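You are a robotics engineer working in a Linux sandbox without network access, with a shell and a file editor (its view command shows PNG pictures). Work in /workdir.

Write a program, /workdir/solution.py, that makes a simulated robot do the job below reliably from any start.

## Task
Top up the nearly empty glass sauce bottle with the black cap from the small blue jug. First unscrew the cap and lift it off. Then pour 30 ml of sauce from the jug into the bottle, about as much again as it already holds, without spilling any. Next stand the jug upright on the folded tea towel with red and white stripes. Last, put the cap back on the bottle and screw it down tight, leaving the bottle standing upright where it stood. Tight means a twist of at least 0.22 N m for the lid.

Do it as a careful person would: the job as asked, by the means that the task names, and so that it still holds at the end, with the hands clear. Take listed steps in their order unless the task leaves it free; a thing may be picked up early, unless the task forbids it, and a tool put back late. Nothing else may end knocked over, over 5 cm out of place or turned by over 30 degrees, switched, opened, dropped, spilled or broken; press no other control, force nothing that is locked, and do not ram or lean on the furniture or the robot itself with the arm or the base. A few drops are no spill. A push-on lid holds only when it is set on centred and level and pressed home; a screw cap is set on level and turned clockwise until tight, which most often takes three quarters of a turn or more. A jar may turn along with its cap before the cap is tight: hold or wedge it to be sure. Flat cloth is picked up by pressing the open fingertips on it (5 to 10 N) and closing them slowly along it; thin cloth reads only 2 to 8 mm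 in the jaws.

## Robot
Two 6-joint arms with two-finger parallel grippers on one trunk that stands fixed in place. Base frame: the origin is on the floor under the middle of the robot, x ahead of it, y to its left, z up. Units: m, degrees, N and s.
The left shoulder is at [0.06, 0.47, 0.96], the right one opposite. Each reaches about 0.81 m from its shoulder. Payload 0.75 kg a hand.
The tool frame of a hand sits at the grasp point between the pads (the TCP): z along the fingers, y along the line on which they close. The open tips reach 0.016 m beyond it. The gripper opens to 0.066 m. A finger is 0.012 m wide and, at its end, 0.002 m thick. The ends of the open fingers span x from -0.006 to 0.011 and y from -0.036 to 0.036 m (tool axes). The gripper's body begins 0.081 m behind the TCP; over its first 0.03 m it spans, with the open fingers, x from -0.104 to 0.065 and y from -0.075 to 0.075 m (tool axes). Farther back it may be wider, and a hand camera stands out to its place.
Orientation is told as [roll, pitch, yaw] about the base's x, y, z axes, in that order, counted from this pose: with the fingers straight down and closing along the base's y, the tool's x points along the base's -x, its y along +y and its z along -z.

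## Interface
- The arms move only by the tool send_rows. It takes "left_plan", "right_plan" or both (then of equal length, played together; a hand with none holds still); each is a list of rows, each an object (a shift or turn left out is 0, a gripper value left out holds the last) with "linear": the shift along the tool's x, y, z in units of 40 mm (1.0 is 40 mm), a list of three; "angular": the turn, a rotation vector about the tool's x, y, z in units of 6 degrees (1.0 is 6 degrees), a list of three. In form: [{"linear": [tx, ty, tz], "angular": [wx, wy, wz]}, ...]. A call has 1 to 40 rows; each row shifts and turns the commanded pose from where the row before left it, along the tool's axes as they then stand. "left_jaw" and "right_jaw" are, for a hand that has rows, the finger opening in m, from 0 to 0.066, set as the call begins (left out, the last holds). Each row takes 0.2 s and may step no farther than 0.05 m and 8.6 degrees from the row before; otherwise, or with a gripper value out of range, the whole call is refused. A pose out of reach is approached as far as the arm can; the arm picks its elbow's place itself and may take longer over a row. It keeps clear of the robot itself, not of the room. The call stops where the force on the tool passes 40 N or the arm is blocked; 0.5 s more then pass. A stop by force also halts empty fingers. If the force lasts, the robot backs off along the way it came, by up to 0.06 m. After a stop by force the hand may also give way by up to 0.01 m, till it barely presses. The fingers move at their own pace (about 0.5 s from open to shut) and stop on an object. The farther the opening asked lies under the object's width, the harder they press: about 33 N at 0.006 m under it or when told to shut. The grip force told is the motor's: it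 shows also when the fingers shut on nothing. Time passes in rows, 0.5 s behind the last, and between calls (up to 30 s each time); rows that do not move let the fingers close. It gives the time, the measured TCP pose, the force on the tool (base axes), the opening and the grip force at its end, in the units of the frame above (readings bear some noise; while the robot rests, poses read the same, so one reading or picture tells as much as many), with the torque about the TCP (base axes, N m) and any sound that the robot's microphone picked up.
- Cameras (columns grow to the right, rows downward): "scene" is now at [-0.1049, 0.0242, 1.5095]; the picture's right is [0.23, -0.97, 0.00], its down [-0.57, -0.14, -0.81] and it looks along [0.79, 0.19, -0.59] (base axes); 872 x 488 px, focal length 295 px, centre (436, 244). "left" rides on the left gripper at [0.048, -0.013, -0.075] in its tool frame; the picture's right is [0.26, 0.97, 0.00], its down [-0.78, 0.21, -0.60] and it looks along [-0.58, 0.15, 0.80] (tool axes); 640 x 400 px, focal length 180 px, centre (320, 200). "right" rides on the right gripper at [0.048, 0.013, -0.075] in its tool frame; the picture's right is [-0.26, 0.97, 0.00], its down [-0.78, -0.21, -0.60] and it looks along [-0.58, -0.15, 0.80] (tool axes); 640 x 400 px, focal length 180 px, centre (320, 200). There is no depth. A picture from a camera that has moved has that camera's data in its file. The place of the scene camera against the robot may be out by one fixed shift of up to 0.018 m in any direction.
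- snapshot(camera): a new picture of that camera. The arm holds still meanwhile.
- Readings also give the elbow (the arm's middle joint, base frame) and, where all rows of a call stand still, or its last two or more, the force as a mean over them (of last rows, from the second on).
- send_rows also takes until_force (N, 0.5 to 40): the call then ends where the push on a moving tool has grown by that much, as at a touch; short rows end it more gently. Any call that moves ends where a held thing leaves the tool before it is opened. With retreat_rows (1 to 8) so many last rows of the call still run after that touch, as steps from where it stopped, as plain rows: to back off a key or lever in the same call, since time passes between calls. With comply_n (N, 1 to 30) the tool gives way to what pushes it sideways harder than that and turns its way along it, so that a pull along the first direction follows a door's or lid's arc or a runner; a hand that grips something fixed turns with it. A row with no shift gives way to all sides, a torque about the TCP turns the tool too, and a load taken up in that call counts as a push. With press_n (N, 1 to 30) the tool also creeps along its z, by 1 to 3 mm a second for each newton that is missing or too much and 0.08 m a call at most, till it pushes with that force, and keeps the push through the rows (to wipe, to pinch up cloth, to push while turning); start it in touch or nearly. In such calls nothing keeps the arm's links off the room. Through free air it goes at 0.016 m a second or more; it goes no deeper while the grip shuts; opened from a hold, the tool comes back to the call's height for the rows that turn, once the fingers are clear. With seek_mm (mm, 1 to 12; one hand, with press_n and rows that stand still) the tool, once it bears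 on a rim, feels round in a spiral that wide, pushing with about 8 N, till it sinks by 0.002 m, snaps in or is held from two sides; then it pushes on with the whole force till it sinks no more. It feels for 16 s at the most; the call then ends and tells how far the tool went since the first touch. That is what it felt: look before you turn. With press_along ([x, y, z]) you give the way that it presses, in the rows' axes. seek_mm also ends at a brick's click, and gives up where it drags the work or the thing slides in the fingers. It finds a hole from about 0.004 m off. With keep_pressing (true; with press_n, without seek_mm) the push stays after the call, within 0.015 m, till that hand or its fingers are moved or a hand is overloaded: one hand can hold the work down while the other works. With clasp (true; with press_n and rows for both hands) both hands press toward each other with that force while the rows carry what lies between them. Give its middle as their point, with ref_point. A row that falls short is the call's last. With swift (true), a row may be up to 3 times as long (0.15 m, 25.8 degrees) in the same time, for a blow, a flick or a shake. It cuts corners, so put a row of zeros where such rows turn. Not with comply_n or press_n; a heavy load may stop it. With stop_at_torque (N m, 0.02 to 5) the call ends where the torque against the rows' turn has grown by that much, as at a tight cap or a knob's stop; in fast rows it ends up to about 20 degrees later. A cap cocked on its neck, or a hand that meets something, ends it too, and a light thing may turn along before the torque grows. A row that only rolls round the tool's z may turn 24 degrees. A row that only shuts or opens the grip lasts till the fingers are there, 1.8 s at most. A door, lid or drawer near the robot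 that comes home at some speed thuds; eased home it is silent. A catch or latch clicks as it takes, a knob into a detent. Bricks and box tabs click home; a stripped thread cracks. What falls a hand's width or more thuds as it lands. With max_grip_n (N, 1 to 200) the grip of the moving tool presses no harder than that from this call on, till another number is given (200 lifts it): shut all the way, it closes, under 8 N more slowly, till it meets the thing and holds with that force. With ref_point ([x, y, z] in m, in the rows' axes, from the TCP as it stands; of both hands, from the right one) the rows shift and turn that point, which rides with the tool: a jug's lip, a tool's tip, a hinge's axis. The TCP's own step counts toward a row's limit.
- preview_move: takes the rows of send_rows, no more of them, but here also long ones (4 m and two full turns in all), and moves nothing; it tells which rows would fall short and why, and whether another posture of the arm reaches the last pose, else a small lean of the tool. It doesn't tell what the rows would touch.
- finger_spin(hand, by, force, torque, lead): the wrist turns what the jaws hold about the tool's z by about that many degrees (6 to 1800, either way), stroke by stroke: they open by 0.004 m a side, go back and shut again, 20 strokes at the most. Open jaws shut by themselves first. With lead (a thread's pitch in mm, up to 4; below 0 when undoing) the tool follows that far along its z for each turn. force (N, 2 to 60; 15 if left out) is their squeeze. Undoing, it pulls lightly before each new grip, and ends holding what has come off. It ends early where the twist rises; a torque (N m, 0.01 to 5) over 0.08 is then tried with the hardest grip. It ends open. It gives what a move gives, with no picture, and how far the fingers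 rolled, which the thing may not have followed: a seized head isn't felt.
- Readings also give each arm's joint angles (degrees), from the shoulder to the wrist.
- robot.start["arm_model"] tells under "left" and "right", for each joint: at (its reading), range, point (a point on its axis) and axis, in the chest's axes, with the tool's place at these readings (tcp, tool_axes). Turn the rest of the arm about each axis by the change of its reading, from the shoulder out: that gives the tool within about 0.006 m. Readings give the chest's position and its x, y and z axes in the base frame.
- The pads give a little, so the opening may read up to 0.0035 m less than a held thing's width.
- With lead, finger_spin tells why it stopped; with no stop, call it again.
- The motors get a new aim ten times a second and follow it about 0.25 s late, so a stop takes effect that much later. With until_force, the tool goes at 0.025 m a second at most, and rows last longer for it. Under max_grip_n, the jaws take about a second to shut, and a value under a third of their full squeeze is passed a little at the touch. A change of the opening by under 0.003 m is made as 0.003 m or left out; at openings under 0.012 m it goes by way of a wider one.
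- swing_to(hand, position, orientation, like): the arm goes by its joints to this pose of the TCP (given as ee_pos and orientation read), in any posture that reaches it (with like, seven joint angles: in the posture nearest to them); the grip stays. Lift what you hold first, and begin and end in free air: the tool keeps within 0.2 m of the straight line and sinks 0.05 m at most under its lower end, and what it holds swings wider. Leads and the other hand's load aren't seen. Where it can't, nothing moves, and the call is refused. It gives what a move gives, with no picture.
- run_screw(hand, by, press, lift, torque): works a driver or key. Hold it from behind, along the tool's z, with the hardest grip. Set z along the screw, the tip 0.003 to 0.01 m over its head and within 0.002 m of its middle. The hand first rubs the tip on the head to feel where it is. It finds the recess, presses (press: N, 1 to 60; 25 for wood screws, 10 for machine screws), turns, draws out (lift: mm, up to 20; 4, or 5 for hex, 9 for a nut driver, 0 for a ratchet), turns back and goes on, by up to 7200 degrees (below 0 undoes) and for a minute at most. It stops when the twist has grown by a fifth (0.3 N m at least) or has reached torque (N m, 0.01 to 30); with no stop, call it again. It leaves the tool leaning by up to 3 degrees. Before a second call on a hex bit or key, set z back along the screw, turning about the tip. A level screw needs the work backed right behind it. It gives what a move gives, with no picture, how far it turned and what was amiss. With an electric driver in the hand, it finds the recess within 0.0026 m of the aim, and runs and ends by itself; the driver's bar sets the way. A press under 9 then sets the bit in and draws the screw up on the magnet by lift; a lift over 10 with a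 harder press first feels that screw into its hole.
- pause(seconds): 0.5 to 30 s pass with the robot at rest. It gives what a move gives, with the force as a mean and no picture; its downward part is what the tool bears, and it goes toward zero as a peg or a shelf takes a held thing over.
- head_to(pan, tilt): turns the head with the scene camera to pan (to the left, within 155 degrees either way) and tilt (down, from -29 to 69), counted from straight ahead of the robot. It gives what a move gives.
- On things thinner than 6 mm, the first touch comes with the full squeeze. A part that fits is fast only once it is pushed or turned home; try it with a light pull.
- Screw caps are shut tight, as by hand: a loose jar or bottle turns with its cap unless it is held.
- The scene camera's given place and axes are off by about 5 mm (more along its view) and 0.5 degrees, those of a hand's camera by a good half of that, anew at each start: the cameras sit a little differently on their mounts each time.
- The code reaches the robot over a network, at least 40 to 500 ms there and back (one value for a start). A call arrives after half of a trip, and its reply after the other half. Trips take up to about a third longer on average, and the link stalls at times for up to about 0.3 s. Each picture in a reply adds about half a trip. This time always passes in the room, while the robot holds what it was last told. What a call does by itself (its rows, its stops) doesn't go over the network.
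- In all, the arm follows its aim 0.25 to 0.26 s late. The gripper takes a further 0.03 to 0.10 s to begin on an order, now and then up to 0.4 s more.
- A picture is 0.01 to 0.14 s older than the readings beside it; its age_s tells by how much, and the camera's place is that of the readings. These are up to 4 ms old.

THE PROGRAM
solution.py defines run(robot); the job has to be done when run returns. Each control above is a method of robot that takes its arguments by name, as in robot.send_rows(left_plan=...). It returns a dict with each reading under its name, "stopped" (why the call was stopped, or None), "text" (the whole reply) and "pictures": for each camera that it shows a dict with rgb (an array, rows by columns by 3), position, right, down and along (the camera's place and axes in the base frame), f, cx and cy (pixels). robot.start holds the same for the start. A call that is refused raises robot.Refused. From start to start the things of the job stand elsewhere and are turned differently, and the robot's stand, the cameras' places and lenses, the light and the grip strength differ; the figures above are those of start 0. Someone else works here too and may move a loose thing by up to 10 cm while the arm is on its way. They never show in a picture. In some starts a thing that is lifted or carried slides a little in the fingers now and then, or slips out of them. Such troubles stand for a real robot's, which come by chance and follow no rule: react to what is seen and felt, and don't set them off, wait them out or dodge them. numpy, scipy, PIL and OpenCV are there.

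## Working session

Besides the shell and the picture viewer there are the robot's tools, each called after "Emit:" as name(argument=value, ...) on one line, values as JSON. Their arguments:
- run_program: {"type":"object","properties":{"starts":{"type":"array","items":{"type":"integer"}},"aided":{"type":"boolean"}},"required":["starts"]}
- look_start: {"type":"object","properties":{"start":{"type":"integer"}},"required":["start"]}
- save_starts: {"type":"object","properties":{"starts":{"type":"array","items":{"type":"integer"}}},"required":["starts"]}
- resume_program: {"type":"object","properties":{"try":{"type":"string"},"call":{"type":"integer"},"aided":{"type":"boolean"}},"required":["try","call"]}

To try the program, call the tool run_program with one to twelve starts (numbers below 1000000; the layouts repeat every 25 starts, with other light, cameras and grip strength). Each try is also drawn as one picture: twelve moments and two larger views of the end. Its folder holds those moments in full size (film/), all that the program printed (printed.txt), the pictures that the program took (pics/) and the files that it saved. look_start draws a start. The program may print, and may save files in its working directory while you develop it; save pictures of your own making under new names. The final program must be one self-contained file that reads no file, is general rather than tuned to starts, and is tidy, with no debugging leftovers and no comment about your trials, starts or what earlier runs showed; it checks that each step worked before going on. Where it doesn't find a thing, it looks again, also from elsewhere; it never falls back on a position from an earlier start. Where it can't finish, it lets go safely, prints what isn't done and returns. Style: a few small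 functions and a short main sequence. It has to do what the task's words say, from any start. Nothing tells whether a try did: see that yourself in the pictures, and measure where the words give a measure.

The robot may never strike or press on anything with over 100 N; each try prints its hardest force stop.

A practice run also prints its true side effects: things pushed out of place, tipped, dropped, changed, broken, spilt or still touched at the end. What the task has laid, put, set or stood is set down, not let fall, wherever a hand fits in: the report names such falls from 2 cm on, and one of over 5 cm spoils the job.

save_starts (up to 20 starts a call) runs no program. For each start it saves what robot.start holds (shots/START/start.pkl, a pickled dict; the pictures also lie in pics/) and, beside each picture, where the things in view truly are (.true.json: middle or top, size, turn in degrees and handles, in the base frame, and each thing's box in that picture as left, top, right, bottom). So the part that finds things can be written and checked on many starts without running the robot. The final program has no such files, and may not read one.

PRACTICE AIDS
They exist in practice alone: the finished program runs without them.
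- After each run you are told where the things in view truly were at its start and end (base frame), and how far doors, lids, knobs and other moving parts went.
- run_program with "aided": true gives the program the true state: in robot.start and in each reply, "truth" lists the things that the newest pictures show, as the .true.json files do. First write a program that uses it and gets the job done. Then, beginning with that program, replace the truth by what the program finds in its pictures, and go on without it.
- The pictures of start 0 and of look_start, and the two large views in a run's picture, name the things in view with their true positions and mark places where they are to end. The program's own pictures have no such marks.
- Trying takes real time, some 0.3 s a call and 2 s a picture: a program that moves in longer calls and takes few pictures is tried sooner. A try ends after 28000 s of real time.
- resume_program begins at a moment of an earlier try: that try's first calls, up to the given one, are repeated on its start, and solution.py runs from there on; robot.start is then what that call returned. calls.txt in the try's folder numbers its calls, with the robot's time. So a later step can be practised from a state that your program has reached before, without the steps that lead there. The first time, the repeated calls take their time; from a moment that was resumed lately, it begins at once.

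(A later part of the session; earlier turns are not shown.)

```bash
cd /workdir; cat src/f_plan.py
```

```text
# ---------------------------------------------------------------- grips and plans

LIP, MOUTH = np.array([0.0385, 0, 0.1]), 0.168
APPROACH = (18, 0.04, 0.035), (30, 0.007, 0.008)
STATION, ASIDE = shift(0.3, 0.06, 1.05), shift(0.36, -0.36, 1.14)
TILTED = shift(0.3, 0.04, 1.05) @ turn(z=120) @ turn(y=30) @ turn(z=-120)
HAND = np.vstack([box((-26, 27), range(-75, 76, 30), (-81, -111)), box((40, 62), (-25, 25), (-72, -92)),
                  box((-110, -70), (-21, 21), (-95, -140)), box((-35, 35), (-35, 35), (-150, -195, -240)),
                  box((-20, 20), (-50, 50), [-45])])
YAWS, SIDES, HEADINGS, AZIMUTHS = np.arange(-180, 180, 15), np.array([1, -1]), np.arange(20, 121, 10), np.arange(30, 211, 15)
ASIDES, FLIPS, DIPS = np.arange(60, 121, 15), np.array([0, 1]), np.array([5, 25, 38])


def neck_grip(heading, dip):
    return shift(z=0.14) @ pointing(heading, dip) @ shift(-0.003, 0, -0.008)


def body_grip(heading):
    return shift(z=0.075) @ pointing(heading, 14) @ shift(-0.003)


def cap_grip(roll):
    return shift(z=0.171) @ pointing(-60, 90, roll) @ shift(-0.001, 0, -0.0045)


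def collar_grip(heading, dip):
    return shift(z=0.083) @ pointing(heading, dip) @ shift(-0.003, 0, -0.004)


def handle_grip(side):
    """One finger through the jug's handle, from its right (1) or its left (-1)."""
    (point,), (along,) = handle_line([0.7])
    return at(point) @ turn(y=-bearing(along[::2])) @ turn(x=-90 * side) @ turn(y=30) @ shift(-0.003, 0, -0.001)


def pouring(heading, tilt, rise=0.0, back=0.0):
    """The jug's pose against the bottle's foot. The stream hangs a little behind the lip."""
    height = MOUTH + 0.015 + 0.0007 * max(45 - tilt, 0) + rise
    return turn(z=heading) @ shift(0.0045 - back, 0, height) @ turn(y=tilt) @ at(-LIP)


def ready(bottle, heading, grip):
    """The right tool's pose before and after the pour, the jug clear above the bottle."""
    return inward(RIGHT, bottle @ pouring(heading, -6, 0.095, 0.035) @ grip, 0.06)


def parked(grip):
    """The right tool's pose that keeps what it holds out of the head's view of the counter."""
    return ASIDE @ turn(z=50 - bearing(grip[..., :3, 2])) @ grip


def outlook(side, tool):
    """The pose from which a hand first looks at what it is to take."""
    straight = bearing(origin(tool) - root(side))
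    heading = straight + np.clip(wrap(bearing(tool[..., :3, 2]) - straight), -30, 30)
    return shift(*split(origin(tool))[:2], COUNTER + 0.09) @ pointing(heading, 40) @ shift(z=-0.17)


def lookouts(eye, side, azimuth, flip, dip):
    """A low and a high pose of the left tool against the bottle's foot, to see bottle and jug past the cap."""
    askance = turn(x=np.where((side > 0) == flip, -38, -26)) @ inv(eye)
    return [turn(z=azimuth) @ shift(out, 0, up) @ pointing(180, dip + more, 180 * flip) @ askance
            for out, up, more in ((0.18, 0.165 + dip / 1000, 0), (0.14, 0.295, 22))]


def bottle_posts(bottle):
    return [(origin(bottle), 0.025, 0.11), (origin(bottle), 0.016, 0.17)]


def jug_posts(jug):
    return [(origin(jug), 0.039, 0.12), (apply(jug, np.array([-0.055, 0, 0])), 0.02, 0.11)]


def apart(points, posts):
    """How far each cloud of points stays from round things that stand on the counter."""
    return np.min([np.hypot(np.maximum(norm((points - place[..., None, :])[..., :2], axis=-1) - radius, 0),
                            np.maximum(points[..., 2] - COUNTER - height, 0)).min(-1) for place, radius, height in posts], 0)


def coming(side, tool):
    """Points of a hand as it comes up to a pose."""
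    way = blend(outlook(side, tool), tool @ shift(z=-0.085), np.array([0.5, 0.75, 1]))
    return np.concatenate([apply(pose, HAND) for pose in (*way, tool @ shift(z=-0.04), tool)], -2)


def ease(side, *tools, elbow=46):
    """The margin of the joints on the way through these poses. A margin of 1 is ample, one of 0 too tight."""
    tools = np.broadcast_arrays(*tools)
    ways = [blend(start, end, np.array([0.25, 0.5, 0.75, 1])) for start, end in zip(tools, tools[1:])]
    return (leeway(inverse(side, np.concatenate([tools[:1], *ways])), elbow) + 4) / 13


def taking(survey, side, thing, grip, rise=0.22):
    """The margins for a hand to come up to a thing and lift it, and for the right hand to carry it aside."""
    tool = thing @ grip
    yield 4 * ease(side, tool)
    yield survey.gap(coming(side, tool) + [0, 0, 0.012]) / 0.05
    yield ease(side, tool @ shift(z=-0.085), tool, raised(side, tool, rise), *[parked(grip)] * (side == RIGHT))


def joint(*margins):
    """One margin for several, a little under the least of them."""
    return -np.log(sum(np.exp(-4 * margin) for margin in margins)) / 4


def rate(margins, *choices):
    """The joint margin for each combination of the choices; the first of the margins sorts out the hopeless."""
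    table = np.ones([len(choice) for choice in choices])
    for count in (1, None):
        hopeful = np.argwhere(table > 0)
        for first in range(0, len(hopeful), 500):
            picks = tuple(hopeful[first:first + 500].T)
            table[picks] = joint(*islice(margins(*(np.asarray(choice)[k] for choice, k in zip(choices, picks))), count))
    return table


def shortlist(what, table, *choices, count=None):
    """The combinations that leave room, the roomiest first, and their margins."""
    order = np.argsort(-table, None)[:(table > 0).sum()][:count]
    if not len(order):
        raise Trouble('no room to ' + what)
    return [np.asarray(choice)[k] for choice, k in zip(choices, np.unravel_index(order, table.shape))] + [table.ravel()[order]]


def choose(what, table, *choices):
    return [options[0] for options in shortlist(what, table, *choices)[:-1]]


def plan(what, margins, *choices):
    return choose(what, rate(margins, *choices), *choices)


def spots(depth, least):
    """Poses on the counter that lie so deep inside an area."""
    places = GRID[::4, ::4][depth[::4, ::4] > least]
    return at(places[(places[:, 0] < 0.7) & (places[:, 1] < 0.3)])


def footing(survey, spot):
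    return (survey.ground[cells(origin(spot))] - 0.029) / 0.035


def plan_bottle_pick(survey, bottle):
    def margins(heading, dip):
        yield from taking(survey, LEFT, upright(bottle), neck_grip(heading, dip), 0.135)
        yield 1.5 - abs(dip - 30) / 20

    return plan('take the bottle', margins, range(-110, 41, 10), (30, 22, 38))


def plan_body_pick(survey, bottle):
    return plan('take the open bottle', lambda heading: taking(survey, RIGHT, upright(bottle), body_grip(heading)), range(0, 131, 10))[0]


def plan_handle(survey, jug):
    return plan("take the jug's handle", lambda side: taking(survey, RIGHT, jug, handle_grip(side)), SIDES)[0]


def rate_pours(survey, eye, places):
    """The margin of a pour by the bottle's place, the grip's side and the left hand's azimuth, aside, flip and dip."""
    def pourer(place, side, azimuth, aside):
        heading, grip = azimuth - side * aside, handle_grip(side)
        tools = [place @ pouring(heading, *stage) @ grip for stage in (*APPROACH, [72])]
        yield 4 * ease(RIGHT, tools[1], elbow=63)
        yield ease(RIGHT, parked(grip), ready(place, heading, grip), *tools, elbow=63)
        yield survey.gap(apply(tools[1], HAND)) / 0.05
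        yield 3.5 * np.sin(np.radians(aside)) - 2.4

    def watcher(place, side, azimuth, flip, dip):
        low, high = (place @ tool for tool in lookouts(eye, side, azimuth, flip, dip))
        yield 4 * ease(LEFT, low)
        yield ease(LEFT, low, high)
        yield survey.gap(apply(low, HAND)) / 0.05 + 0.1
        yield 1.6 - abs(dip - 20) / 35

    def between(side, aside, flip, dip):
        lefts = np.concatenate([apply(tool, np.vstack([HAND, box((-15, 15), (-15, 15), [20])]))
                                for tool in lookouts(eye, side, side * aside, flip, dip)], 1)
        rights = np.concatenate([apply(pouring(0, *stage) @ frame, points) for stage in (*APPROACH, [72]) for frame, points in (
            (handle_grip(side), HAND), (shift(0 * side), np.vstack(JUG_BODY[1::2])))], 1)
        yield np.array([cdist(*pair).min() for pair in zip(lefts, rights)]) / 0.04 - 0.3

    return joint(rate(pourer, places, SIDES, AZIMUTHS, ASIDES)[..., None, None],
                 rate(watcher, places, SIDES, AZIMUTHS, FLIPS, DIPS)[:, :, :, None],
                 rate(between, SIDES, ASIDES, FLIPS, DIPS)[:, None])


def unlabelled(label):
    """For each azimuth, the margin of seeing the sauce beside a label that faces this way."""
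    return (np.abs(wrap(AZIMUTHS - label)) - 58) / 50


def plan_pour(survey, eye, bottle, side):
    """The spout's heading, and the left tool's lookouts."""
    table = rate_pours(survey, eye, upright(bottle)[None])[0, int(side < 0)]
    table = joint(table, unlabelled(bearing(bottle[:3, 0]))[:, None, None, None])
    azimuth, aside, flip, dip = choose('pour', table, AZIMUTHS, ASIDES, FLIPS, DIPS)
    return azimuth - side * aside, lookouts(eye, side, azimuth, flip, dip)


def stand_options(survey, eye, grip):
    """Where to stand the open bottle, from which heading and for which side of the jug's grip, with the margins."""
    places, rests = spots(survey.ground, 0.035), spots(survey.cloth, 0.05)[::3]

    def margins(place, heading):
        yield from taking(survey, RIGHT, place, body_grip(heading))
        yield footing(survey, place)
        hand = coming(RIGHT, place @ body_grip(heading))
        yield np.max([0 * heading] + [apart(hand, [(origin(rest), 0.045, 0.12)]) for rest in rests], 0) / 0.05

    labels = unlabelled(HEADINGS[:, None] - bearing(grip[:3, 2]))
    pours = joint(rate_pours(survey, eye, places).max((3, 4, 5))[:, None], labels[:, None]).max(3)
    table = joint(rate(margins, places, HEADINGS)[..., None], pours)
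    return shortlist('stand the bottle', table, places, HEADINGS, SIDES, count=600)


def rate_stands(stands, jugs, sides):
    """The margins of these options with the jug standing by, each out of the way of the hand that comes for the other."""
    places, headings, needs, own = stands
    tools = jugs @ handle_grip(sides)
    for_jug = np.concatenate([coming(RIGHT, tools), apply(raised(RIGHT, tools, 0.1), HAND)], 1)
    for_bottle = coming(RIGHT, places @ body_grip(headings))

    def margins(j, k):
        near = np.min([norm(origin(places[k] - poses[j])[:, :2], axis=1) for poses in (jugs, tools)], 0)
        yield np.where(sides[j] == needs[k], (near - 0.075) / 0.05, 0)
        yield own[k]
        yield (apart(for_jug[j], [(origin(places[k]), 0.024, 0.17)]) - 0.005) / 0.05
        yield apart(for_bottle[k], jug_posts(jugs[j])) / 0.05

    return rate(margins, range(len(jugs)), range(len(places)))


def plan_stand(survey, eye, grip, jug, side):
    """Where the right hand stands the open bottle, and from which heading."""
    stands = stand_options(survey, eye, grip)
    k, = choose('stand the bottle', rate_stands(stands, jug[None], side[None])[0], range(len(stands[0])))
    return stands[0][k], stands[1][k]


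def plan_jug_move(survey, eye, grip, start):
    """How the left hand takes the jug, and where it stands it for the right hand, leaving room for the bottle."""
    def picking(heading, dip):
        yield from taking(survey, LEFT, start, collar_grip(heading, dip), 0.07)
        yield (abs(wrap(2 * heading + 180)) / 2 - 35) / 25
        yield (dip - 25) / 17

    def retaking(place, yaw, side):
        yield from taking(survey, RIGHT, place @ turn(z=yaw), handle_grip(side))
        yield footing(survey, place)

    def placing(j, k):
        yield from taking(survey, LEFT, jugs[j], grips[k], 0.07)
        yield ease(LEFT, raised(LEFT, start @ grips[k], 0.07), raised(LEFT, jugs[j] @ grips[k], 0.07))
        yield joint(picked[k], retaken[j])

    ways, places = (range(0, 360, 10), (45, 38, 31)), spots(survey.ground, 0.04)
    *ways, picked = shortlist('take the jug', rate(picking, *ways), *ways, count=30)
    places, yaws, sides, retaken = shortlist('move the jug', rate(retaking, places, YAWS, SIDES), places, YAWS, SIDES)
    grips, jugs = collar_grip(*ways), places @ turn(z=yaws)
    table = rate(placing, range(len(jugs)), range(len(grips)))
    fair, placed = shortlist('move the jug', table.max(1), range(len(jugs)), count=250)
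    stood = rate_stands(stand_options(survey, eye, grip), jugs[fair], sides[fair]).max(1)
    j, = choose('move the jug', joint(placed, stood), fair)
    return grips[table[j].argmax()], jugs[j]


def plan_height(survey, grip, start, end):
    """How high the left hand carries the jug: low, unless something stands in the way."""
    tools = [raised(LEFT, jug @ grip, 0.065) for jug in (start, end)]
    tools = [tools[0], *(folded(LEFT, tool, BENT) for tool in tools), tools[1]]
    way = np.concatenate([blend(*pair, np.linspace(0, 1, 12)) for pair in zip(tools, tools[1:])]) @ inv(grip)
    return 0.065 if survey.gap(apply(way, np.vstack(JUG_BODY[:2] + JUG_HANDLE[-5:]))).min() > 0.025 else 0.165


def plan_rest(survey, grip, hand):
    """The jug's pose on the towel, away from the points of the hand that will come for the bottle."""
    def margins(place, yaw):
        jug = place @ turn(z=yaw) @ shift(z=0.017)
        yield from taking(survey, RIGHT, jug, grip)
        yield (survey.cloth[cells(origin(place))] - 0.028) / 0.04
        yield apart(hand, jug_posts(jug)) / 0.05

    place, yaw = plan('stand the jug on the towel', margins, spots(survey.cloth, 0.045), YAWS)
    return place @ turn(z=yaw) @ shift(z=0.017)


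def plan_anywhere(survey, side, grip):
    """A pose on the bare counter for what a hand holds."""
    def margins(place, yaw):
        yield from taking(survey, side, place @ turn(z=yaw), grip, 0.2)
        yield footing(survey, place)

    place, yaw = plan('put a thing down', margins, spots(survey.ground, 0.04), YAWS)
    return place @ turn(z=yaw)
```

```bash
cd /workdir; cat src/g_job.py
```

```text
# ---------------------------------------------------------------- finding, taking and setting down

def scene(job):
    return View(job.robot.snapshot(camera='scene')['pictures']['scene'])


def pictures(job):
    """Pictures of the counter: from the head, from the head turned, then from an empty hand."""
    yield scene(job)
    for pan in (32, -12, 10):
        job.robot.head_to(pan=pan, tilt=40)
        yield scene(job)
    for hand in (job.left, job.right):
        if hand.held is None:
            hand.swing(shift(0.38, 0.16 * hand.side, 1.2) @ pointing(-30 * hand.side, 40))
            view = hand.look()
            hand.swing(hand.home)
            yield view


def seek(job, shape, name):
    """Where a thing stands, and the head's picture of the counter."""
    for count, view in enumerate(pictures(job)):
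        pose, quality = search(view, shape)
        if quality > 0.27:
            return pose, view if count < 4 else scene(job)
    raise Trouble(f'the {name} is not to be seen on the counter')


def bottle_now(job):
    return bottle_shape(job.level, capped=job.capped)


def approach(hand, shape, guess, least):
    """A first look at a thing from near by."""
    pose = hand.find(shape, guess, 0.04, 7, 20, least)
    if norm(middle_of(shape, pose) - middle_of(shape, guess)) > 0.055:
        raise Trouble(f'what the {hand.name} hand came for has moved')
    return pose


def take(hand, shape, guess, grip, width, backs, least=0.19):
    """Home in on a thing that is in view and shut on it; grip gives the tool's pose for a pose of the thing."""
    pose = approach(hand, shape, guess, least)
    for back, loose, tilt in zip(backs, (0.015, 0.006), (4, 2)):
        hand.move(grip(pose) @ shift(z=-back), 0.003)
        pose = hand.find(shape, pose, loose, tilt, least=least)
    hand.move(grip(pose), 0.0015, 0.01)
    held = inv(hand.pose) @ pose
    if abs(hand.grip(0) - width) > 0.003:
        raise Trouble(f'the {hand.name} hand did not get a proper hold')
    hand.held = held
    return pose


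def grasp(job, hand, shape, seen, grip, width, backs, opening=OPEN):
    """Shut on a thing that the head has seen on the counter; gives its pose by this hand's readings."""
    hand.travel(outlook(hand.side, grip(seen)), opening)
    pose = take(hand, shape, job.drift @ seen, grip, width, backs, 0.22)
    job.drift = at(origin(pose - seen))
    return pose


def lift_off(hand, shape):
    """Raise a thing a little, and put it back if it does not sit firmly."""
    stood, grasped = hand.load, hand.held
    hand.lift(0.035, 0.8)
    hand.check(shape)
    slid = hand.held @ inv(grasped)
    if norm(origin(slid)) > 0.01 or norm(spin(slid)[:2]) > 16:
        set_down(hand, stood @ inv(hand.held), 0.04)
        raise Trouble(f'what the {hand.name} hand lifted slid in its fingers')


def hoist(job, hand, height):
    hand.lift(COUNTER + job.drift[2, 3] + height - hand.load[2, 3])


def lower(hand, tool):
    """Sink toward a pose of the tool till the hand no longer follows, and leave its load there."""
    hand.lift(tool[2, 3] + 0.035 - hand.pose[2, 3])
    path, lags = hand.arc(SHOULDER, np.degrees(np.arange(0.005, 0.1, 0.005) / norm(reach(hand.side, tool)[:2]))), []
    for step in zip(path, path[1:]):
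        hand.follow(step, rest=False)
        lags.append(hand.pose[2, 3] - forward(hand.side, step[1])[2, 3])
        if lags[-1] > min(lags) + 0.008:
            hand.relax()
            hand.let_go()
            return hand.travel(hand.home)
    raise Trouble(f'the {hand.name} hand finds nothing to set its thing on')


def set_down(hand, tool, height):
    hand.haul(raised(hand.side, tool, height), 0.022, 4.5)
    lower(hand, tool)


def park(job):
    """Take what the right hand holds out of the head's view of the counter."""
    right = job.right
    if norm(origin(right.load - ASIDE)) > 0.05:
        if right.load[2, 3] < COUNTER + 0.18:
            hoist(job, right, 0.22)
        right.haul(parked(inv(right.held)))


def fetch_by_neck(job):
    """The left hand lifts the shut bottle."""
    shape = bottle_now(job)
    seen, view = seek(job, shape, 'bottle')
    heading, dip = plan_bottle_pick(Survey(view, [(shape, seen)]), seen)
    stood = grasp(job, job.left, shape, seen, lambda pose: upright(pose) @ neck_grip(heading, dip), 0.024, [0.05])
    job.first = job.first or SimpleNamespace(seen=seen, stood=stood, heading=heading, dip=dip)
    lift_off(job.left, shape)
    hoist(job, job.left, 0.135)


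def fetch_by_body(job):
    """The right hand lifts the bottle."""
    if job.right.held is None:
        shape = bottle_now(job)
        seen, view = seek(job, shape, 'bottle')
        heading = plan_body_pick(Survey(view, [(shape, seen)], jug_posts(job.jug)), seen)
        grasp(job, job.right, shape, seen, lambda pose: upright(pose) @ body_grip(heading), 0.046, (0.085, 0.05))
        lift_off(job.right, shape)
        park(job)


def fetch_jug(job):
    """The right hand lifts the jug by its handle."""
    if job.right.held is None:
        seen, view = seek(job, JUG, 'jug')
        job.side = plan_handle(Survey(view, [(JUG, seen)]), seen)
        grasp(job, job.right, JUG, seen, lambda pose: pose @ handle_grip(job.side), 0.009, (0.06, 0.03), 0.032)
        lift_off(job.right, JUG)
    park(job)


# ---------------------------------------------------------------- the cap

def offer(job):
    """Hold the bottle aslant, its top toward the left hand; gives its shape with the sauce lying level."""
    right = job.right
    if lean(right.load) < 15:
        right.move(right.holding(STATION, 90), 0.01)
        right.move(right.holding(TILTED, 90))
    shape = bottle_shape(job.level, right.load[2, :3], job.capped)
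    right.check(shape[job.capped:])
    return shape


def grip_cap(job, roll):
    """Shut the left hand on the cap, which is on the bottle."""
    left = job.left
    left.swing(TILTED @ cap_grip(roll) @ shift(z=-0.09), 0.048)
    shape = offer(job)
    take(left, shape, job.right.load, lambda pose: upright(pose) @ cap_grip(roll), 0.0285, (0.045, 0.022))
    left.check(shape)
    left.held = turn(x=180) @ upright(turn(x=180) @ left.held @ shift(z=0.1558))
    left.cover = [apply(left.held @ shift(z=-0.1558), piece) for piece in CAP]


def withdraw(job):
    """Draw the left hand away from the bottle, with the cap if a light pull shows it loose."""
    left, right = job.left, job.right
    before = inv(right.pose) @ left.pose
    left.follow(left.trace([left.pose @ shift(z=-0.014)], 0.004, 2))
    job.capped = bool((inv(right.pose @ before) @ left.pose)[2, 3] > -0.007 or left.opening < 0.02)
    if job.capped:
        left.relax()
        left.let_go()
    else:
        left.move(left.pose @ shift(z=-0.05), 0.01, 0.01)


def seat_cap(job, across):
    """Hook the cap's lower edge over the neck, tip it on, and leave it there if it sinks into place."""
    left, right = job.left, job.right

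    def over(bottle, ahead, height, tilt):
        return upright(bottle) @ turn(z=90) @ shift(ahead / 1000, across, MOUTH + height / 1000) @ turn(y=tilt) @ inv(left.held)

    def feel(*keys):
        left.follow(left.trace([over(bottle, *key) for key in keys], 0.002, 2), rest=False)
        return [1000 * ((inv(base) @ left.load)[2, 3] - MOUTH) for base in (bottle, right.pose @ link)]

    if lean(right.load) < 15:
        left.swing(over(TILTED, 5, 80, 22))
    shape, bottle = offer(job), right.load
    for height, loose, tilt in ((45, 0.03, 7), (20, 0.008, 3), (12, 0.004, 2)):
        left.move(over(bottle, 5, height, 22), 0.002)
        bottle = left.find(shape, bottle, loose, tilt, least=0.19)
    link = inv(right.pose) @ bottle
    left.move(over(bottle, 5, 10, 22), 0.001)
    touch, rim = feel((5, -6, 22))
    sunk = rim - feel((5, touch + 2, 22), (-6, touch + 1.5, 22), (-5, touch - 4, 0), (-1, touch - 12, 0))[1]
    if sunk < 4.5:
        return withdraw(job)
    job.capped = True
    left.relax()
    left.let_go()


def twist(job, to, **options):
    """Turn the cap till the last joint has an angle; gives whether the cap stopped that, and how far it went."""
    start = job.left.joints[5]
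    stopped = job.left.roll(to, **options)
    job.turned += start - job.left.joints[5]
    return stopped and job.left.held is not None, start - job.left.joints[5]


def tighten(job):
    """Turn the cap clockwise; gives whether it resisted twice at the same place."""
    for count in range(5):
        stopped, angle = twist(job, -160, step=6, stop_at_torque=0.35)
        if not stopped or (count and angle < 30):
            return stopped
    return False


# ---------------------------------------------------------------- the sauce

FIRST_LEVEL, WANTED, PER_MM, PER_DEGREE = 24, 30, 1.51, 2.15


class Pour:
    """The jug over the open bottle, watched by the left hand. Pictures and the jug are told from the bottle's foot."""

    def __init__(self, job, seen, heading):
        self.job, self.left, self.right, self.heading = job, job.left, job.right, heading
        self.bottle, self.base, self.held = job.drift @ seen, upright(job.drift @ seen), job.right.held

    @property
    def jug(self):
        return inv(self.base) @ self.right.pose @ self.held

    def steer(self, *stage):
        self.right.move(self.base @ pouring(self.heading, *stage) @ inv(self.held), 0.002, 0.01, 2)

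    def look(self, lookout=None):
        """A picture from where the left hand is, or from a lookout."""
        if lookout is not None and norm(origin(upright(self.bottle) @ lookout - self.left.pose)) > 0.015:
            self.left.move(upright(self.bottle) @ lookout, 0.01)
        view = self.left.look()
        if lookout is not None:
            self.bottle = self.left.find(bottle_now(self.job), self.bottle, 0.01, 4, view=view)
        elif fit([view], bottle_now(self.job), self.bottle, self.bottle, [0.001] * 3 + [0.5] * 3)[1] < 0.2:
            raise Trouble('the bottle is no longer under the spout')
        view.pose = inv(upright(self.bottle)) @ view.pose
        return view

    def align(self, lookouts, loose, tilt):
        """Find the jug from two heights, as one picture does not tell how far away it is."""
        views = [self.look(lookout) for lookout in lookouts]
        jug = self.left.find(JUG, self.jug, loose, tilt, tilt, view=views[0])
        depths = np.outer(np.linspace(-0.02, 0.02, 9), views[0].ray(views[0].project(middle_of(JUG, jug))))
        jug, quality = best(fit(views, JUG, guess, jug, [0.02] * 3 + [10] * 3) for guess in at(depths) @ jug)
        if quality < 0.22:
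            raise Trouble('the two pictures of the jug do not agree')
        self.base = at(apply(self.right.pose @ self.held, LIP) - apply(jug, LIP))
        self.held = inv(self.right.pose) @ self.base @ jug

    def track(self, view):
        """Correct the lip's place across the line of sight."""
        lip = apply(self.left.find(JUG, self.jug, 0.005, 2.5, 2.5, view=view), LIP)
        miss, sight = lip - apply(self.jug, LIP), view.ray(view.project(lip))
        miss -= sight * (miss @ sight)
        if norm(miss) > 0.008:
            raise Trouble('the jug has slid in the fingers')
        self.base = at(-miss) @ self.base

    def trickle(self):
        """Tilt the jug bit by bit till the sauce has risen far enough."""
        job, tilt, bottle = self.job, APPROACH[-1][0], inv(upright(self.bottle)) @ self.bottle
        view = self.look()
        error = gauge(view, bottle, job.level - 2) - job.level
        while (missing := WANTED - PER_MM * (job.level - FIRST_LEVEL)) > 1.5:
            tilt += np.clip(0.75 * missing / PER_DEGREE, 0.8, 3.5)
            if tilt > 88:
                raise Trouble('the jug gives no more sauce')
            self.track(view)
            self.steer(tilt)
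            job.robot.pause(seconds=1.5 if missing < 15 else 0.5)
            view = self.look()
            job.level = gauge(view, bottle, job.level + error) - error

    def leave(self):
        """Tilt the jug back, let it drip off, and take both hands away."""
        if self.right.held is not None and lean(self.jug) > 12:
            if lean(self.jug) > 34:
                self.steer(max(lean(self.jug) - 14, 32), 0.003)
                self.job.robot.pause(seconds=1.5)
            self.right.move(ready(self.base, self.heading, inv(self.held)), 0.01)
            park(self.job)
        self.left.travel(self.left.home)


def find_pour(job):
    """Where the open bottle stands, the spout's heading for it, and the left hand's lookouts."""
    seen, view = seek(job, bottle_now(job), 'open bottle')
    return seen, *plan_pour(Survey(view, [(bottle_now(job), seen)]), job.left.eye, seen, job.side)


# ---------------------------------------------------------------- the steps of the job

def lift_bottle(job):
    """take up the bottle"""
    left, right = job.left, job.right
    if right.held is None:
        if left.held is None:
            fetch_by_neck(job)
        label = -bearing(inv(left.held)[:3, 2])
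        left.haul(left.holding(STATION, -55 + np.clip(wrap(-40 - label), -30, 40)))
        right.swing(STATION @ body_grip(90) @ shift(z=-0.12))
        take(right, BOTTLE[2:], left.load, lambda pose: upright(pose) @ body_grip(90), 0.046, [0.06])
        left.let_go(0.1)
        left.swing(left.home)
    right.check(BOTTLE[1:])
    right.haul(parked(inv(right.held)))


def move_jug(job):
    """stand the jug where the right hand can take its handle"""
    left = job.left
    if left.held is None:
        seen, view = seek(job, JUG, 'jug')
        survey = Survey(view, [(JUG, seen)])
        grip, job.jug = plan_jug_move(survey, left.eye, inv(job.right.held), seen)
        job.height = plan_height(survey, grip, seen, job.jug)
        grasp(job, left, JUG, seen, lambda pose: pose @ grip, 0.06, (0.085, 0.055))
        lift_off(left, JUG)
    hoist(job, left, job.height)
    set_down(left, job.drift @ job.jug @ inv(left.held), job.height)
    job.jug, view = seek(job, JUG, 'jug')
    job.side = plan_handle(Survey(view, [(JUG, job.jug)]), job.jug)


def unscrew(job):
    """unscrew the cap and lift it off"""
    left, right = job.left, job.right
    if job.capped:
        grip_cap(job, 160)
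        left.roll(160)
        withdraw(job)
    if job.capped:
        raise Trouble('the cap is still on')
    left.swing(left.home)
    right.move(right.holding(STATION, 90), 0.01)
    right.haul(parked(inv(right.held)))


def stand_bottle(job):
    """stand the open bottle near the jug"""
    right = job.right
    fetch_by_body(job)
    park(job)
    right.check(bottle_now(job))
    job.jug, view = seek(job, JUG, 'jug')
    job.side = plan_handle(Survey(view, [(JUG, job.jug)]), job.jug)
    place, job.heading = plan_stand(Survey(view), job.left.eye, inv(right.held), job.jug, job.side)
    set_down(right, right.holding(job.drift @ place, job.heading), 0.2)
    find_pour(job)


def pour(job):
    """pour 30 ml into the bottle"""
    fetch_jug(job)
    seen, heading, (low, high) = find_pour(job)
    stream = Pour(job, seen, heading)
    try:
        job.left.travel(stream.base @ high)
        stream.bottle = approach(job.left, bottle_now(job), stream.bottle, 0.22)
        job.right.move(ready(stream.base, heading, inv(stream.held)), 0.01)
        stream.steer(*APPROACH[0])
        stream.align((low, high), 0.03, 10)
        stream.steer(*APPROACH[1])
        stream.align((high, low), 0.008, 4)
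        stream.trickle()
    finally:
        stream.leave()


def rest_jug(job):
    """stand the jug on the towel"""
    right = job.right
    fetch_jug(job)
    right.check(JUG)
    bottle, view = seek(job, bottle_now(job), 'open bottle')
    survey = Survey(view, posts=bottle_posts(bottle))
    place = plan_rest(survey, inv(right.held), coming(RIGHT, upright(bottle) @ body_grip(job.heading)))
    tool = job.drift @ place @ inv(right.held)
    right.haul(raised(RIGHT, tool, 0.19), 0.022, 4.5)
    towel = find_towel(scene(job))
    if (towel & survey.towel).any() and (towel & ~survey.towel).sum() > 0.2 * survey.towel.sum():
        raise Trouble('the towel has moved')
    lower(right, tool)
    job.jug, quality = search(scene(job), JUG, origin(place))
    if quality < 0.25 or survey.cloth[cells(origin(job.jug))] < 0.022:
        raise Trouble('the jug does not stand well on the towel')


def screw_on(job):
    """put the cap back on and screw it tight"""
    left = job.left
    fetch_by_body(job)
    if left.held is not None:
        seat_cap(job, next(job.offsets))
        job.turned = 0
        if not job.capped:
            raise Trouble('the cap did not go onto the neck')
    job.capped = True
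    grip_cap(job, -160)
    resisted = tighten(job)
    if resisted and job.turned < 150:
        twist(job, 160)
    withdraw(job)
    if not job.capped or job.turned < (150 if resisted else 600):
        raise Trouble('the cap is not tight')
    left.swing(left.home)


def return_bottle(job):
    """stand the bottle where it stood"""
    left, right, first, shape = job.left, job.right, job.first, bottle_now(job)
    if left.held is None and right.held is None:
        fetch_by_neck(job)
    elif left.held is None:
        right.move(right.holding(STATION, 90), 0.01)
        right.check(shape[1:], 90)
        heading = -55 + np.clip(wrap(bearing(right.load[:3, 0]) - bearing(first.stood[:3, 0]) + first.heading + 55), -30, 40)
        left.swing(shift(z=-0.045) @ STATION @ neck_grip(heading, first.dip) @ shift(z=-0.12), OPEN)
        take(left, shape, right.load, lambda pose: upright(pose) @ neck_grip(heading, first.dip), 0.024, [0.06])
        right.let_go(0.1)
        right.swing(right.home)
        left.check(shape)
    set_down(left, left.holding(upright(first.stood), first.heading), 0.135)
    bottle, quality = search(scene(job), shape, origin(first.seen))
    if quality < 0.22 or norm(origin(bottle - first.seen)) > 0.03:
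        raise Trouble('the bottle does not stand where it stood')


STEPS = [lift_bottle, move_jug, unscrew, stand_bottle, pour, rest_jug, screw_on, return_bottle]


def recover(job):
    """Send the empty hands home, and a hand that has the cap on the bottle."""
    for hand in (job.left, job.right):
        if hand.opening < 0.004 or (job.capped and hand.cover):
            hand.held = None
        if hand.held is None and norm(origin(hand.pose - hand.home)) > 0.04:
            with suppress(Trouble):
                hand.let_go()
            hand.travel(hand.home)


def attempt(step, job):
    """Try a step a few times; gives whether it worked."""
    for _ in range(5):
        try:
            step(job)
            return True
        except (Trouble, job.robot.Refused) as trouble:
            print(f'Trying to {step.__doc__}: {trouble}.')
        with suppress(Trouble, job.robot.Refused):
            recover(job)
    return False


def give_up(job):
    """Stand whatever the hands still hold on the counter."""
    for hand in (job.right, job.left):
        with suppress(Trouble, job.robot.Refused):
            hoist(job, hand, 0.22)
            grip = inv(hand.held)
            set_down(hand, job.drift @ plan_anywhere(Survey(scene(job)), hand.side, grip) @ grip, 0.2)


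def run(robot):
    readings = dict(robot.start)
    job = SimpleNamespace(robot=robot, left=Hand(robot, 'left', readings), right=Hand(robot, 'right', readings),
                          drift=np.eye(4), first=None, level=FIRST_LEVEL, capped=True, turned=0,
                          offsets=cycle((0, 0.0015, -0.0015, 0.003, -0.003)))
    for count, step in enumerate(STEPS):
        if not attempt(step, job):
            give_up(job)
            return print('Not done:', '; '.join(step.__doc__ for step in STEPS[count:]))
    print('Done.')
```

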